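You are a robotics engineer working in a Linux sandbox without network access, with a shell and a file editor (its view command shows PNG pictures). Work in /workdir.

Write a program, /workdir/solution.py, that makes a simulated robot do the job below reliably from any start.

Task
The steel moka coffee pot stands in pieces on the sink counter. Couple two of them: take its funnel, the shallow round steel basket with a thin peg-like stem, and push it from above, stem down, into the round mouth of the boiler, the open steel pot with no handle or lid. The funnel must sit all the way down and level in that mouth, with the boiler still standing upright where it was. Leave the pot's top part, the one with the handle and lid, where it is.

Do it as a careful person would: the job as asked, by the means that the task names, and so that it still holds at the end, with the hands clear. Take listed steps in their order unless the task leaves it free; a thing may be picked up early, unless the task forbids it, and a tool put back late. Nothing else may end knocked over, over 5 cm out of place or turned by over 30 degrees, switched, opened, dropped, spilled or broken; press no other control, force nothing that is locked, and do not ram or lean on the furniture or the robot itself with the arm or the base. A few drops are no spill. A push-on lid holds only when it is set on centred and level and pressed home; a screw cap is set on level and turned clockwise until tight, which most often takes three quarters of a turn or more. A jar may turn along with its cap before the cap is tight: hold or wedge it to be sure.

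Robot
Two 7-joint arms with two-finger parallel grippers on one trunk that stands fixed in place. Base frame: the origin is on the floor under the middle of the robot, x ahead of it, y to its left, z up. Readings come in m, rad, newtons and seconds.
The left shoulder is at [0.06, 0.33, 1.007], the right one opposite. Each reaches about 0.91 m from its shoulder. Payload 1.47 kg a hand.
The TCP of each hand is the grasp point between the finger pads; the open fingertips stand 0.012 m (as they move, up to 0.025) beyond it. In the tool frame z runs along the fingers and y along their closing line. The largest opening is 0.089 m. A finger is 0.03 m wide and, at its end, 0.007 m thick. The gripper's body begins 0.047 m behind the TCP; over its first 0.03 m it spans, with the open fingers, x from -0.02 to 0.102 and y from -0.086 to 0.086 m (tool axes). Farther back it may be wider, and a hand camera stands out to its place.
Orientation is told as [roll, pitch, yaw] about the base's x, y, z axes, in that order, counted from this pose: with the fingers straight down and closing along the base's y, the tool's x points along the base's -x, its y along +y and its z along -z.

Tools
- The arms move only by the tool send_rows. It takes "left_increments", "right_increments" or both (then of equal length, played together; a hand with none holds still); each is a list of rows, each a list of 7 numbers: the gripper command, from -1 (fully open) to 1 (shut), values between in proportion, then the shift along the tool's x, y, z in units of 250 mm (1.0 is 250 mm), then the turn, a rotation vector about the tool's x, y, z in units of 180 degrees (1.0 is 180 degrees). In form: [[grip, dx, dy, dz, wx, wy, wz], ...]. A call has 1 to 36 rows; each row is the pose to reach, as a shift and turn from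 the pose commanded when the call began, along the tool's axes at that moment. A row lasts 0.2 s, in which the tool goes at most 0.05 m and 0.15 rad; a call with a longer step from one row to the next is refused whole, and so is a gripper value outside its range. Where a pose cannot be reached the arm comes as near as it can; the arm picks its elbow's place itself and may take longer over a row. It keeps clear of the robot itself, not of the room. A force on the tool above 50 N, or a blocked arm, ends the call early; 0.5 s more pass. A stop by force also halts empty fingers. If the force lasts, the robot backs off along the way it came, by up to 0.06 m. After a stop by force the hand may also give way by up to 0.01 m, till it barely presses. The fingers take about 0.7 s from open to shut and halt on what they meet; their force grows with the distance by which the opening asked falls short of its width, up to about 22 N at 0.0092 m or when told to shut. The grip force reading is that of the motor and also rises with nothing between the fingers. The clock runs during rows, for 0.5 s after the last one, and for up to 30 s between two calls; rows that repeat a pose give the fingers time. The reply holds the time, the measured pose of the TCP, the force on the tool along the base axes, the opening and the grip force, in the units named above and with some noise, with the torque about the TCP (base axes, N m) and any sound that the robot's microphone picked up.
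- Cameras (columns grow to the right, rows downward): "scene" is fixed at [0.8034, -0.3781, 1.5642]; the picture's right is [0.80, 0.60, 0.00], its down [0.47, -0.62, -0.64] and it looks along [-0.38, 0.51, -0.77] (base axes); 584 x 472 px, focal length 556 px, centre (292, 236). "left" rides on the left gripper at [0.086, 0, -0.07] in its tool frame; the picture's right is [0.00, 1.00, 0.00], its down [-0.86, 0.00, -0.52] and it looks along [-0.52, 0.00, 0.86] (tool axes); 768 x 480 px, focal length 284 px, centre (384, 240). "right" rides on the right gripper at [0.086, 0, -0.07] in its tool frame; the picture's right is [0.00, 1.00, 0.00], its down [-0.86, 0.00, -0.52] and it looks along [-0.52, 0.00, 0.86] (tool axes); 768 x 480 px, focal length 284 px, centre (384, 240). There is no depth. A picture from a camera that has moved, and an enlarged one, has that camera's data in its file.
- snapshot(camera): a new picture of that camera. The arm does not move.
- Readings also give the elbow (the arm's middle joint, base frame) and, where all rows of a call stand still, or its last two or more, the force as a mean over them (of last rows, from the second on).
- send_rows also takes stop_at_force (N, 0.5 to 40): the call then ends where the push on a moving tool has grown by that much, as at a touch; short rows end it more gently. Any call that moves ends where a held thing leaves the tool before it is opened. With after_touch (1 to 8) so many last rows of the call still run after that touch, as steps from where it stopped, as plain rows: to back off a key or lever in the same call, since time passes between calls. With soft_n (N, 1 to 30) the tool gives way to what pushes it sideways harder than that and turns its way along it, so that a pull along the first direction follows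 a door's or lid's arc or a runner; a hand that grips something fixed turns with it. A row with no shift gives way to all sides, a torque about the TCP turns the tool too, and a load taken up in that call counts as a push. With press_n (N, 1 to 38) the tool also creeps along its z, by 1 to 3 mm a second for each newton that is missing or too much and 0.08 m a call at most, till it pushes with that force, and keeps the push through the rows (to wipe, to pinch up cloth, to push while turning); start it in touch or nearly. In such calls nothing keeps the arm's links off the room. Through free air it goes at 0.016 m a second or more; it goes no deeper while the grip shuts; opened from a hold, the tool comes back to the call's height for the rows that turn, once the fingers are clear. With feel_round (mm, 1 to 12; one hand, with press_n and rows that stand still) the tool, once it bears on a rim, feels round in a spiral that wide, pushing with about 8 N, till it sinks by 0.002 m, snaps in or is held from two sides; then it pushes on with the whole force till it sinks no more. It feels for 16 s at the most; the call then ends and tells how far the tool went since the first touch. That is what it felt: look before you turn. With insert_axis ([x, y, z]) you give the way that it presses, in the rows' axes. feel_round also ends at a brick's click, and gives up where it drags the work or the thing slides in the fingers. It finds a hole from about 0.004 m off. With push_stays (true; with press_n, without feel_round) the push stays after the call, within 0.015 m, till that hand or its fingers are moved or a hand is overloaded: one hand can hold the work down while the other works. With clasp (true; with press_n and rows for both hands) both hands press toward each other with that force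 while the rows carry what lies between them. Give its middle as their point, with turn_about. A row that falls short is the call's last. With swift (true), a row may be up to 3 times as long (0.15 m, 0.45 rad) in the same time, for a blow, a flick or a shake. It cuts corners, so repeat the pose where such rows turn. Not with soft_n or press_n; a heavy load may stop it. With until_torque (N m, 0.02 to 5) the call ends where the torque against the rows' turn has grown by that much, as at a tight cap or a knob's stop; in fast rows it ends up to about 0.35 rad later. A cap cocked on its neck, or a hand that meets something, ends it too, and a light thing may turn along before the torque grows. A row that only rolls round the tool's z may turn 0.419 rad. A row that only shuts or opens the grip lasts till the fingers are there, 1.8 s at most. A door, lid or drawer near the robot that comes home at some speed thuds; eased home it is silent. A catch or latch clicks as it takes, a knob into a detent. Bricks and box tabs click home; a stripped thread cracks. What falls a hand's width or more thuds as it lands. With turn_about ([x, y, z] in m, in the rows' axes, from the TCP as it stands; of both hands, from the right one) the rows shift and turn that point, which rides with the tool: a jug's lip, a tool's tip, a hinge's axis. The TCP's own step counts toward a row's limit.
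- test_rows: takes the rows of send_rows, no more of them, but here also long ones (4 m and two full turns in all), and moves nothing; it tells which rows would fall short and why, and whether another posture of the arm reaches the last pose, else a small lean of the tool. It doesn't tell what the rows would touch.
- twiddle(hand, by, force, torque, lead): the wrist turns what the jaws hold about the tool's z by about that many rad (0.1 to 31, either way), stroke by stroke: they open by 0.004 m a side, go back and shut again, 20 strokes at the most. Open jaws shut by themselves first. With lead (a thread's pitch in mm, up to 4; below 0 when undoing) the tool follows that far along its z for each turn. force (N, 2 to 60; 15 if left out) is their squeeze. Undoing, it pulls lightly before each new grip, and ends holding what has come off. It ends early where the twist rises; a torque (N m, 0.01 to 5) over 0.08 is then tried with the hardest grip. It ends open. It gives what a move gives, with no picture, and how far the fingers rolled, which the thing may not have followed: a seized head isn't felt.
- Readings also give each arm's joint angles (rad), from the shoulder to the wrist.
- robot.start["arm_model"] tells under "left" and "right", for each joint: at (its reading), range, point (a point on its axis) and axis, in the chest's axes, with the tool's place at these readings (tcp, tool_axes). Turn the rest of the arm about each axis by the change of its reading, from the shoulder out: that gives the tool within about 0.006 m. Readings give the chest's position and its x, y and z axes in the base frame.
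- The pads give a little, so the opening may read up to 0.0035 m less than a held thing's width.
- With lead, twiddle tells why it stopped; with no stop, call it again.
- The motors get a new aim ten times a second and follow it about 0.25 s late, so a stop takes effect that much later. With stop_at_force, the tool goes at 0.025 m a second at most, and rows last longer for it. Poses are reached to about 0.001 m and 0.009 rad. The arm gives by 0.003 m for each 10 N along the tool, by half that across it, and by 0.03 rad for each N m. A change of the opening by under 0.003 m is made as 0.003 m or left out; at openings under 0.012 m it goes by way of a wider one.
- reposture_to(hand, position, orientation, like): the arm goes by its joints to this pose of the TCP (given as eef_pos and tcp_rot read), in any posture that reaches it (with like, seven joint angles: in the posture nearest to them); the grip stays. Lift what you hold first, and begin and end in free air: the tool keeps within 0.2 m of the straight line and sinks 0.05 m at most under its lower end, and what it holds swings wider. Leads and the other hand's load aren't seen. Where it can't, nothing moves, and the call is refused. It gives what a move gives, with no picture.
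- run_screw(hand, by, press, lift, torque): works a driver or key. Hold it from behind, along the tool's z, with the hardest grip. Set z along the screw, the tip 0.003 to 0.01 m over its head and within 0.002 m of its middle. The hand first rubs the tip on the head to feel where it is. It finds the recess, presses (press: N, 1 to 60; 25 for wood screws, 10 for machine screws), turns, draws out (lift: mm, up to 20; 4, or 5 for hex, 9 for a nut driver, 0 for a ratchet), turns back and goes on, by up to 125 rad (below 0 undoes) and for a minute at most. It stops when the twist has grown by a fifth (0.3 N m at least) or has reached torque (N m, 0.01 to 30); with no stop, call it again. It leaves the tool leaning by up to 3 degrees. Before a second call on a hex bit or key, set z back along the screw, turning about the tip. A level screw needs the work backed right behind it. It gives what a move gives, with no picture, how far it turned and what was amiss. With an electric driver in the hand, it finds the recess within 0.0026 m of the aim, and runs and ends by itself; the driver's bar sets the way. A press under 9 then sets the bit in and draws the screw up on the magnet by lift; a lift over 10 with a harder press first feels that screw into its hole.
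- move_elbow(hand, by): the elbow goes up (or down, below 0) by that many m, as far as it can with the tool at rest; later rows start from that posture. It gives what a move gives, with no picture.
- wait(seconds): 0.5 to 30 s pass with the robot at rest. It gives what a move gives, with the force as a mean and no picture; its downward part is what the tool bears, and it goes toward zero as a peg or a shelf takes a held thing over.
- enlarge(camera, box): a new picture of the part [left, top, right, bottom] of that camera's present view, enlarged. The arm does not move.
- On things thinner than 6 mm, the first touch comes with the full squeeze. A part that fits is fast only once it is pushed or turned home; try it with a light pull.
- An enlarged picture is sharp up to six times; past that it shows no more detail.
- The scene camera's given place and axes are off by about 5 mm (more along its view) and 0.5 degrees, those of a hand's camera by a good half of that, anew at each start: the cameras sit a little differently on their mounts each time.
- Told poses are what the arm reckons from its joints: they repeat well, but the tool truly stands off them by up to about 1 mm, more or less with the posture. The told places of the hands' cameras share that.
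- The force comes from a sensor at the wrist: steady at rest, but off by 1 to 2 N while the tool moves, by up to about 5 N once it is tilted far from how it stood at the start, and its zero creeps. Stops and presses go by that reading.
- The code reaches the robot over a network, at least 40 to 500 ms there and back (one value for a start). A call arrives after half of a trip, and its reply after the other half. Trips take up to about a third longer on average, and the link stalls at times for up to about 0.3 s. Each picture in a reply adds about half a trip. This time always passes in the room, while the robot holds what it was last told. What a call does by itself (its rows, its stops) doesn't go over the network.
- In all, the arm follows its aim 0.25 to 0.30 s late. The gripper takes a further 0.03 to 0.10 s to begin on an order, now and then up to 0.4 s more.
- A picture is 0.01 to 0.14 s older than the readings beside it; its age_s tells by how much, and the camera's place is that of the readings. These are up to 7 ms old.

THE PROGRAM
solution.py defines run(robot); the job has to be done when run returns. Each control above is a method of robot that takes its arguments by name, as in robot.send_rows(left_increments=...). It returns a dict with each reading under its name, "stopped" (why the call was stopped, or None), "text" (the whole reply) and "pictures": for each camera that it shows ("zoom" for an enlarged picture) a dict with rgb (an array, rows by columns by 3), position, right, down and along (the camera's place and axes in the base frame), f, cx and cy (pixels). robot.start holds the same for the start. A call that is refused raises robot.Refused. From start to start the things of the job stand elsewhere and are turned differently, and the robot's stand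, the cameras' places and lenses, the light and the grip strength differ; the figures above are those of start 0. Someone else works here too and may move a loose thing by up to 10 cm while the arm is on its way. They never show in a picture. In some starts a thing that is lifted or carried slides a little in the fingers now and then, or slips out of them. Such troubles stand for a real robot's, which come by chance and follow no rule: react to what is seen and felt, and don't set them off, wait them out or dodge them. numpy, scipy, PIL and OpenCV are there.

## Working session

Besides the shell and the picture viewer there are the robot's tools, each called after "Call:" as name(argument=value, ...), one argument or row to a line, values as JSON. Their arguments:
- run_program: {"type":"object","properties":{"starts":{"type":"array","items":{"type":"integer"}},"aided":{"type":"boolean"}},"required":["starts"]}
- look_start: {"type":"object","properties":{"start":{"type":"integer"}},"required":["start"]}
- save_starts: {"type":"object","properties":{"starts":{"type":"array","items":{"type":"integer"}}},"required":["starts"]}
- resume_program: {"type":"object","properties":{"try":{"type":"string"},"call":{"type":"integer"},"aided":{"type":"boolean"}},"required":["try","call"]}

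Start 0 reads:
clock: 0.0
left_eef_pos: [0.3538, 0.1684, 1.1265]
left_tcp_rot: [0.0, 0.002, 0.0]
left_force: [0.0, 0.0, 0.0]
left_moment: [0.0, 0.0, 0.0]
left_gripper_width: 0.0888
left_gripper_force: 0.1
left_joint angles: [1.307, -0.572, -0.548, 2.007, -0.286, 1.635, -2.327]
left_elbow: [0.0549, 0.4542, 1.278]
right_eef_pos: [0.3668, -0.1391, 1.1538]
right_tcp_rot: [0.0, -0.002, -0.004]
right_force: [0.0, 0.0, 0.0]
right_moment: [0.0, 0.0, 0.0]
right_gripper_width: 0.0888
right_gripper_force: 0.2
right_joint angles: [1.011, -0.379, -0.339, 1.852, -0.124, 1.646, -2.454]
right_elbow: [0.0421, -0.3919, 1.2982]
chest position: [-0.0001, 0.0001, 1.0071]
chest axes: [[1.0, 0.0, 0.0], [0.0, 1.0, 0.0], [0.0, 0.0, 1.0]]
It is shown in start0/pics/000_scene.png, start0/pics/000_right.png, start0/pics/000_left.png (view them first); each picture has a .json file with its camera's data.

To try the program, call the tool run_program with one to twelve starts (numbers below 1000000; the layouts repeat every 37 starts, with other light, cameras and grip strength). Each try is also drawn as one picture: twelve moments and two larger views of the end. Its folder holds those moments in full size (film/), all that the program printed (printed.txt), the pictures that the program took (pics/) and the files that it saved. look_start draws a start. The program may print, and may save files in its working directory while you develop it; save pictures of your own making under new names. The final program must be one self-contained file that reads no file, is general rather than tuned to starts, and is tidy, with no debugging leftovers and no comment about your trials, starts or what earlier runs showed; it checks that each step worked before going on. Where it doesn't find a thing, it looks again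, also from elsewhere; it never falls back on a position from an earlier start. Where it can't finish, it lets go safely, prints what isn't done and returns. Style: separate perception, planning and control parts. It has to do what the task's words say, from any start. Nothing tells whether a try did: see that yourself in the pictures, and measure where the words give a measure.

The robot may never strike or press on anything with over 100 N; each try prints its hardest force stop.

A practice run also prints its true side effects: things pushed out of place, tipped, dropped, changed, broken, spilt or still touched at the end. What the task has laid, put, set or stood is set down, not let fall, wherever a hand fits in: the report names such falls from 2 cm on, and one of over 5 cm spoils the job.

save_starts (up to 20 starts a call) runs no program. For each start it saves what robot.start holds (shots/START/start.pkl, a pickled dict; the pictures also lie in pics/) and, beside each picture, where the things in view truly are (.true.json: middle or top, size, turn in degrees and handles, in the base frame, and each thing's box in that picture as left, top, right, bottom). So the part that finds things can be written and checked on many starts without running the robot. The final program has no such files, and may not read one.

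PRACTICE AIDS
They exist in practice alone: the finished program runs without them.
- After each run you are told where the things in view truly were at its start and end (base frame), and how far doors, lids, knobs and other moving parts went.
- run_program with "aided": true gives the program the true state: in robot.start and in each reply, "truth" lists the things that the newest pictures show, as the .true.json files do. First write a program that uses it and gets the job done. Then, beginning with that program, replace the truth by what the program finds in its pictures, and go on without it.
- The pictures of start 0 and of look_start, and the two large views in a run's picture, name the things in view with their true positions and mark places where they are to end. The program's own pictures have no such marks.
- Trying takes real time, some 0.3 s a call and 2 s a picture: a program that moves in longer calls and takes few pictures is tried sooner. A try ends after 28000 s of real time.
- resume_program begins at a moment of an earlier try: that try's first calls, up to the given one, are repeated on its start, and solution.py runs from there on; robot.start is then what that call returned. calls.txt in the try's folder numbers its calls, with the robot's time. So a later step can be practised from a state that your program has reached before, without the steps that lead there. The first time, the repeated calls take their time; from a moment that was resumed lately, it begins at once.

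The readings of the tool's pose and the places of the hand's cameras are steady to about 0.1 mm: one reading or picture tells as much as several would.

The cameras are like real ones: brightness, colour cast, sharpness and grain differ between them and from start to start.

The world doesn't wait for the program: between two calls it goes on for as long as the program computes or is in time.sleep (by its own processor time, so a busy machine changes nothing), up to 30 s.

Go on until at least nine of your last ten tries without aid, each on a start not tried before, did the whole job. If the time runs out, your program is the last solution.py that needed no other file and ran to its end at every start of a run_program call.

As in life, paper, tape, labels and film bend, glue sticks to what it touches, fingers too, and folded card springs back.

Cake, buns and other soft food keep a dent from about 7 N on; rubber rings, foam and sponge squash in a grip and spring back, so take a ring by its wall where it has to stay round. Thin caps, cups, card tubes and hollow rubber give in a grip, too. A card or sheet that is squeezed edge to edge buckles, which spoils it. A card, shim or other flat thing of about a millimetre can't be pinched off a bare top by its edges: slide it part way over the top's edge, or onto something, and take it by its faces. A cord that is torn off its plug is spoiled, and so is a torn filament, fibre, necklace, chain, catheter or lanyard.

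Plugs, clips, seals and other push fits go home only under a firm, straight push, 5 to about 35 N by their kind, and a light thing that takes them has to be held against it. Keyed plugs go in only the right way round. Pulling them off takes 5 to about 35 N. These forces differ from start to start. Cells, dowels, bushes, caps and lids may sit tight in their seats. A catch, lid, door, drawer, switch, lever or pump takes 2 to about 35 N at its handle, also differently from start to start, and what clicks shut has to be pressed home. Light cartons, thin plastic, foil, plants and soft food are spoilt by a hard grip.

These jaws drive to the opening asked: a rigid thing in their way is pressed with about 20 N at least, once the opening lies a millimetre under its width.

```bash
cd /workdir; ls -laR . | head -50; cat start0/pics/*.json; nproc; python3 -V; python3 -c "import cv2, scipy, numpy; print(cv2.__version__, scipy.__version__, numpy.__version__)"; pip list 2>/dev/null
```

```text
.:
total 16
drwxr-xr-x  4 agent agent 4096 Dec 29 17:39 .
drwxr-xr-x 22 root  root  4096 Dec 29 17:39 ..
drwxr-xr-x  2 agent agent 4096 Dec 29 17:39 pics
drwxr-xr-x  3 agent agent 4096 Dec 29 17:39 start0

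./pics:
total 8
drwxr-xr-x 2 agent agent 4096 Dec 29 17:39 .
drwxr-xr-x 4 agent agent 4096 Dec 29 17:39 ..

./start0:
total 12
drwxr-xr-x 3 agent agent 4096 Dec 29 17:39 .
drwxr-xr-x 4 agent agent 4096 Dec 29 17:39 ..
drwxr-xr-x 2 agent agent 4096 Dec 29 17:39 pics

./start0/pics:
total 1500
drwxr-xr-x 2 agent agent   4096 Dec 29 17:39 .
drwxr-xr-x 3 agent agent   4096 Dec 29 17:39 ..
-rw-r--r-- 1 agent agent    195 Jan  1  1970 000_left.json
-rw-r--r-- 1 agent agent 458090 Jan  1  1970 000_left.png
-rw-r--r-- 1 agent agent    196 Jan  1  1970 000_right.json
-rw-r--r-- 1 agent agent 533868 Jan  1  1970 000_right.png
-rw-r--r-- 1 agent agent    196 Jan  1  1970 000_scene.json
-rw-r--r-- 1 agent agent 519081 Jan  1  1970 000_scene.png
{"position": [0.2678, 0.1684, 1.1968], "right": [0.0005, 1.0, -0.0013], "down": [0.8558, 0.0003, 0.5171], "along": [0.5171, -0.0013, -0.8558], "f": 284.5, "cx": 384.0, "cy": 240.0, "age_s": 0.02}{"position": [0.2804, -0.1386, 1.224], "right": [0.0031, 1.0, -0.0015], "down": [0.8545, -0.0019, 0.5194], "along": [0.5194, -0.0029, -0.8545], "f": 284.5, "cx": 384.0, "cy": 240.0, "age_s": 0.03}{"position": [0.8034, -0.3781, 1.5642], "right": [0.7968, 0.6043, 0.0], "down": [0.4668, -0.6154, -0.6351], "along": [-0.3838, 0.506, -0.7724], "f": 556.1, "cx": 292.0, "cy": 236.0, "age_s": 0.02}2
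Python 3.13.15
4.12.0 1.16.1 2.3.5
```

View /workdir/start0/pics/000_scene.png

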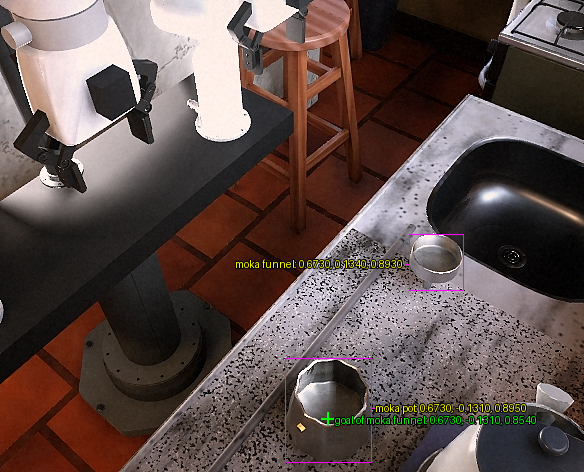

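View /workdir/start0/pics/000_right.png

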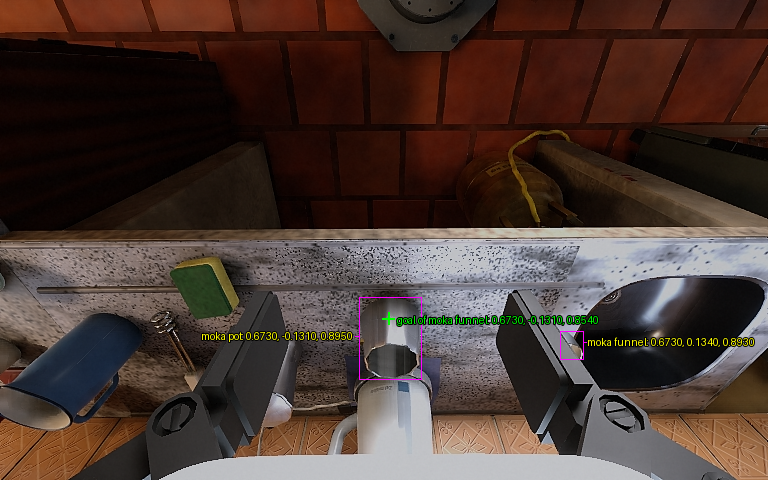

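View /workdir/start0/pics/000_left.png

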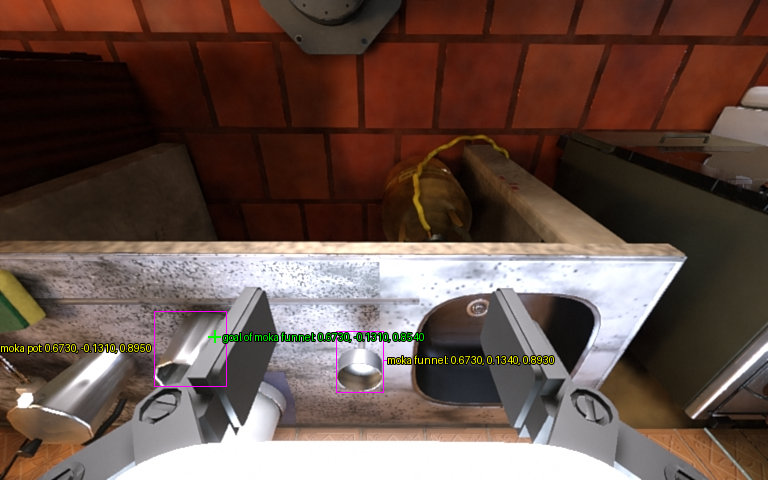

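Call:
save_starts(
  starts=[0,1,2,3,4,5,6,7,8,9,10,11,12,13,14,15,16,17,18,19],
)

```text
shots/0: start.pkl, pics/000_scene.true.json, pics/000_right.true.json, pics/000_left.true.json
shots/1: start.pkl, pics/000_scene.true.json, pics/000_right.true.json, pics/000_left.true.json
shots/2: start.pkl, pics/000_scene.true.json, pics/000_right.true.json, pics/000_left.true.json
shots/3: start.pkl, pics/000_scene.true.json, pics/000_right.true.json, pics/000_left.true.json
shots/4: start.pkl, pics/000_scene.true.json, pics/000_right.true.json, pics/000_left.true.json
shots/5: start.pkl, pics/000_scene.true.json, pics/000_right.true.json, pics/000_left.true.json
shots/6: start.pkl, pics/000_scene.true.json, pics/000_right.true.json, pics/000_left.true.json
shots/7: start.pkl, pics/000_scene.true.json, pics/000_right.true.json, pics/000_left.true.json
shots/8: start.pkl, pics/000_scene.true.json, pics/000_right.true.json, pics/000_left.true.json
shots/9: start.pkl, pics/000_scene.true.json, pics/000_right.true.json, pics/000_left.true.json
shots/10: start.pkl, pics/000_scene.true.json, pics/000_right.true.json, pics/000_left.true.json
shots/11: start.pkl, pics/000_scene.true.json, pics/000_right.true.json, pics/000_left.true.json
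shots/12: start.pkl, pics/000_scene.true.json, pics/000_right.true.json, pics/000_left.true.json
shots/13: start.pkl, pics/000_scene.true.json, pics/000_right.true.json, pics/000_left.true.json
shots/14: start.pkl, pics/000_scene.true.json, pics/000_right.true.json, pics/000_left.true.json
shots/15: start.pkl, pics/000_scene.true.json, pics/000_right.true.json, pics/000_left.true.json
shots/16: start.pkl, pics/000_scene.true.json, pics/000_right.true.json, pics/000_left.true.json
shots/17: start.pkl, pics/000_scene.true.json, pics/000_right.true.json, pics/000_left.true.json
shots/18: start.pkl, pics/000_scene.true.json, pics/000_right.true.json, pics/000_left.true.json
shots/19: start.pkl, pics/000_scene.true.json, pics/000_right.true.json, pics/000_left.true.json
```

```bash
cd /workdir; ls shots shots/0 shots/0/pics; cat shots/0/pics/*.true.json; python3 -c "
import pickle
s=pickle.load(open('shots/0/start.pkl','rb'))
for k,v in s.items():
    if k=='pictures':
        for c,p in v.items(): print(c,{a:(b if a!='rgb' else b.shape) for a,b in p.items()})
    else: print(k,v)
"
```

```text
shots:
0
1
10
11
12
13
14
15
16
17
18
19
2
3
4
5
6
7
8
9

shots/0:
pics
start.pkl

shots/0/pics:
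000_left.json
000_left.png
000_left.true.json
000_right.json
000_right.png
000_right.true.json
000_scene.json
000_scene.png
000_scene.true.json
{"time_s": 0.0, "things": [{"name": "moka funnel", "centre": [0.673, 0.134, 0.893], "size": [0.072, 0.072, 0.086], "yaw": -71.0, "tilt": 0, "foot_top_z": [0.85, 0.936], "box": [336, 331, 383, 392]}, {"name": "moka pot", "top": [0.673, -0.131, 0.854], "size": [0.078, 0.078], "yaw": -10.0}, {"name": "moka pot", "centre": [0.673, -0.131, 0.895], "size": [0.109, 0.109, 0.09], "yaw": -10.0, "tilt": 0, "foot_top_z": [0.85, 0.94], "box": [154, 311, 226, 386]}]}{"time_s": 0.0, "things": [{"name": "moka funnel", "centre": [0.673, 0.134, 0.893], "size": [0.072, 0.072, 0.086], "yaw": -71.0, "tilt": 0, "foot_top_z": [0.85, 0.936], "box": [560, 331, 583, 359]}, {"name": "moka pot", "top": [0.673, -0.131, 0.854], "size": [0.078, 0.078], "yaw": -10.0}, {"name": "moka pot", "centre": [0.673, -0.131, 0.895], "size": [0.109, 0.109, 0.09], "yaw": -10.0, "tilt": 0, "foot_top_z": [0.85, 0.94], "box": [359, 297, 421, 379]}]}{"time_s": 0.0, "things": [{"name": "moka funnel", "centre": [0.673, 0.134, 0.893], "size": [0.072, 0.072, 0.086], "yaw": -71.0, "tilt": 0, "foot_top_z": [0.85, 0.936], "box": [409, 234, 463, 290]}, {"name": "moka pot", "top": [0.673, -0.131, 0.854], "size": [0.078, 0.078], "yaw": -10.0}, {"name": "moka pot", "centre": [0.673, -0.131, 0.895], "size": [0.109, 0.109, 0.09], "yaw": -10.0, "tilt": 0, "foot_top_z": [0.85, 0.94], "box": [285, 358, 371, 462]}]}stopped None
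text clock: 0.0
left_eef_pos: [0.3538, 0.1684, 1.1265]
left_tcp_rot: [0.0, 0.002, 0.0]
left_force: [0.0, 0.0, 0.0]
left_moment: [0.0, 0.0, 0.0]
left_gripper_width: 0.0888
left_gripper_force: 0.1
left_joint angles: [1.307, -0.572, -0.548, 2.007, -0.286, 1.635, -2.327]
left_elbow: [0.0549, 0.4542, 1.278]
right_eef_pos: [0.3668, -0.1391, 1.1538]
right_tcp_rot: [0.0, -0.002, -0.004]
right_force: [0.0, 0.0, 0.0]
right_moment: [0.0, 0.0, 0.0]
right_gripper_width: 0.0888
right_gripper_force: 0.2
right_joint angles: [1.011, -0.379, -0.339, 1.852, -0.124, 1.646, -2.454]
right_elbow: [0.0421, -0.3919, 1.2982]
chest position: [-0.0001, 0.0001, 1.0071]
chest axes: [[1.0, 0.0, 0.0], [0.0, 1.0, 0.0], [0.0, 0.0, 1.0]]
clock 0.0
left_eef_pos [0.3538, 0.1684, 1.1265]
left_tcp_rot [0.0, 0.002, 0.0]
left_force [0.0, 0.0, 0.0]
left_moment [0.0, 0.0, 0.0]
left_gripper_width 0.0888
left_gripper_force 0.1
left_joint angles [1.307, -0.572, -0.548, 2.007, -0.286, 1.635, -2.327]
left_elbow [0.0549, 0.4542, 1.278]
right_eef_pos [0.3668, -0.1391, 1.1538]
right_tcp_rot [0.0, -0.002, -0.004]
right_force [0.0, 0.0, 0.0]
right_moment [0.0, 0.0, 0.0]
right_gripper_width 0.0888
right_gripper_force 0.2
right_joint angles [1.011, -0.379, -0.339, 1.852, -0.124, 1.646, -2.454]
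right_elbow [0.0421, -0.3919, 1.2982]
chest position [-0.0001, 0.0001, 1.0071]
chest axes [[1.0, 0.0, 0.0], [0.0, 1.0, 0.0], [0.0, 0.0, 1.0]]
scene {'position': array([ 0.8034, -0.3781,  1.5642]), 'right': array([0.7968, 0.6043, 0.    ]), 'down': array([ 0.4668, -0.6154, -0.6351]), 'along': array([-0.3838,  0.506 , -0.7724]), 'f': 556.1, 'cx': 292.0, 'cy': 236.0, 'age_s': 0.02, 'rgb': (472, 584, 3)}
right {'position': array([ 0.2804, -0.1386,  1.224 ]), 'right': array([ 0.0031,  1.    , -0.0015]), 'down': array([ 0.8545, -0.0019,  0.5194]), 'along': array([ 0.5194, -0.0029, -0.8545]), 'f': 284.5, 'cx': 384.0, 'cy': 240.0, 'age_s': 0.03, 'rgb': (480, 768, 3)}
left {'position': array([0.2678, 0.1684, 1.1968]), 'right': array([ 5.0e-04,  1.0e+00, -1.3e-03]), 'down': array([8.558e-01, 3.000e-04, 5.171e-01]), 'along': array([ 0.5171, -0.0013, -0.8558]), 'f': 284.5, 'cx': 384.0, 'cy': 240.0, 'age_s': 0.02, 'rgb': (480, 768, 3)}
arm_model {'left': {'at': [1.30708, -0.57247, -0.54768, 2.00748, -0.28536, 1.6352, -2.3274], 'range': [[-3.05433, 3.05433], [-2.02458, 2.05949], [-3.05433, 3.05433], [-0.05236, 3.15905], [-3.05433, 3.05433], [-1.65806, 3.10669], [-3.05433, 3.05433]], 'point': [[0.06, 0.33, 0.0], [0.06, 0.33, 0.0], [0.0186, 0.4832, 0.2463], [0.0548, 0.454, 0.2706], [0.3021, 0.2238, 0.3665], [0.3021, 0.2238, 0.3665], [0.3541, 0.1685, 0.2695]], 'axis': [[0.0, 0.0, -1.0], [0.9655, 0.2606, 0.0], [0.1412, -0.523, -0.8405], [0.7102, 0.6451, -0.2821], [-0.6847, 0.726, -0.0636], [0.7275, 0.6861, -0.0012], [0.0014, 0.0003, 1.0]], 'slides': [False, False, False, False, False, False, False], 'tcp': [0.3539, 0.1685, 0.1197], 'tool_axes': [[-1.0, 0.0005, 0.0014], [0.0005, 1.0, -0.0003], [-0.0014, -0.0003, -1.0]]}, 'right': {'at': [1.01107, -0.37909, -0.33859, 1.85249, -0.12462, 1.64672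, -2.45341], 'range': [[-3.05433, 3.05433], [-2.02458, 2.05949], [-3.05433, 3.05433], [-0.05236, 3.15905], [-3.05433, 3.05433], [-1.65806, 3.10669], [-3.05433, 3.05433]], 'point': [[0.06, -0.33, 0.0], [0.06, -0.33, 0.0], [0.0024, -0.4219, 0.2722], [0.0416, -0.3921, 0.2905], [0.3075, -0.1871, 0.3936], [0.3075, -0.1871, 0.3936], [0.3665, -0.139, 0.2966]], 'axis': [[0.0, 0.0, 1.0], [-0.8474, 0.531, 0.0], [-0.1965, -0.3135, 0.929], [-0.6355, 0.7623, 0.1229], [0.7719, 0.6311, 0.0769], [-0.6329, 0.7742, -0.0011], [0.0015, -0.0001, -1.0]], 'slides': [False, False, False, False, False, False, False], 'tcp': [0.3667, -0.1391, 0.1468], 'tool_axes': [[-1.0, 0.0029, -0.0015], [0.0029, 1.0, -0.0001], [0.0015, -0.0001, -1.0]]}}
```

Call:
save_starts(
  starts=[20,21,22,23,24,25,26,27,28,29,30,31,32,33,34,35,36],
)

```text
shots/20: start.pkl, pics/000_scene.true.json, pics/000_right.true.json, pics/000_left.true.json
shots/21: start.pkl, pics/000_scene.true.json, pics/000_right.true.json, pics/000_left.true.json
shots/22: start.pkl, pics/000_scene.true.json, pics/000_right.true.json, pics/000_left.true.json
shots/23: start.pkl, pics/000_scene.true.json, pics/000_right.true.json, pics/000_left.true.json
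shots/24: start.pkl, pics/000_scene.true.json, pics/000_right.true.json, pics/000_left.true.json
shots/25: start.pkl, pics/000_scene.true.json, pics/000_right.true.json, pics/000_left.true.json
shots/26: start.pkl, pics/000_scene.true.json, pics/000_right.true.json, pics/000_left.true.json
shots/27: start.pkl, pics/000_scene.true.json, pics/000_right.true.json, pics/000_left.true.json
shots/28: start.pkl, pics/000_scene.true.json, pics/000_right.true.json, pics/000_left.true.json
shots/29: start.pkl, pics/000_scene.true.json, pics/000_right.true.json, pics/000_left.true.json
shots/30: start.pkl, pics/000_scene.true.json, pics/000_right.true.json, pics/000_left.true.json
shots/31: start.pkl, pics/000_scene.true.json, pics/000_right.true.json, pics/000_left.true.json
shots/32: start.pkl, pics/000_scene.true.json, pics/000_right.true.json, pics/000_left.true.json
shots/33: start.pkl, pics/000_scene.true.json, pics/000_right.true.json, pics/000_left.true.json
shots/34: start.pkl, pics/000_scene.true.json, pics/000_right.true.json, pics/000_left.true.json
shots/35: start.pkl, pics/000_scene.true.json, pics/000_right.true.json, pics/000_left.true.json
shots/36: start.pkl, pics/000_scene.true.json, pics/000_right.true.json, pics/000_left.true.json
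```

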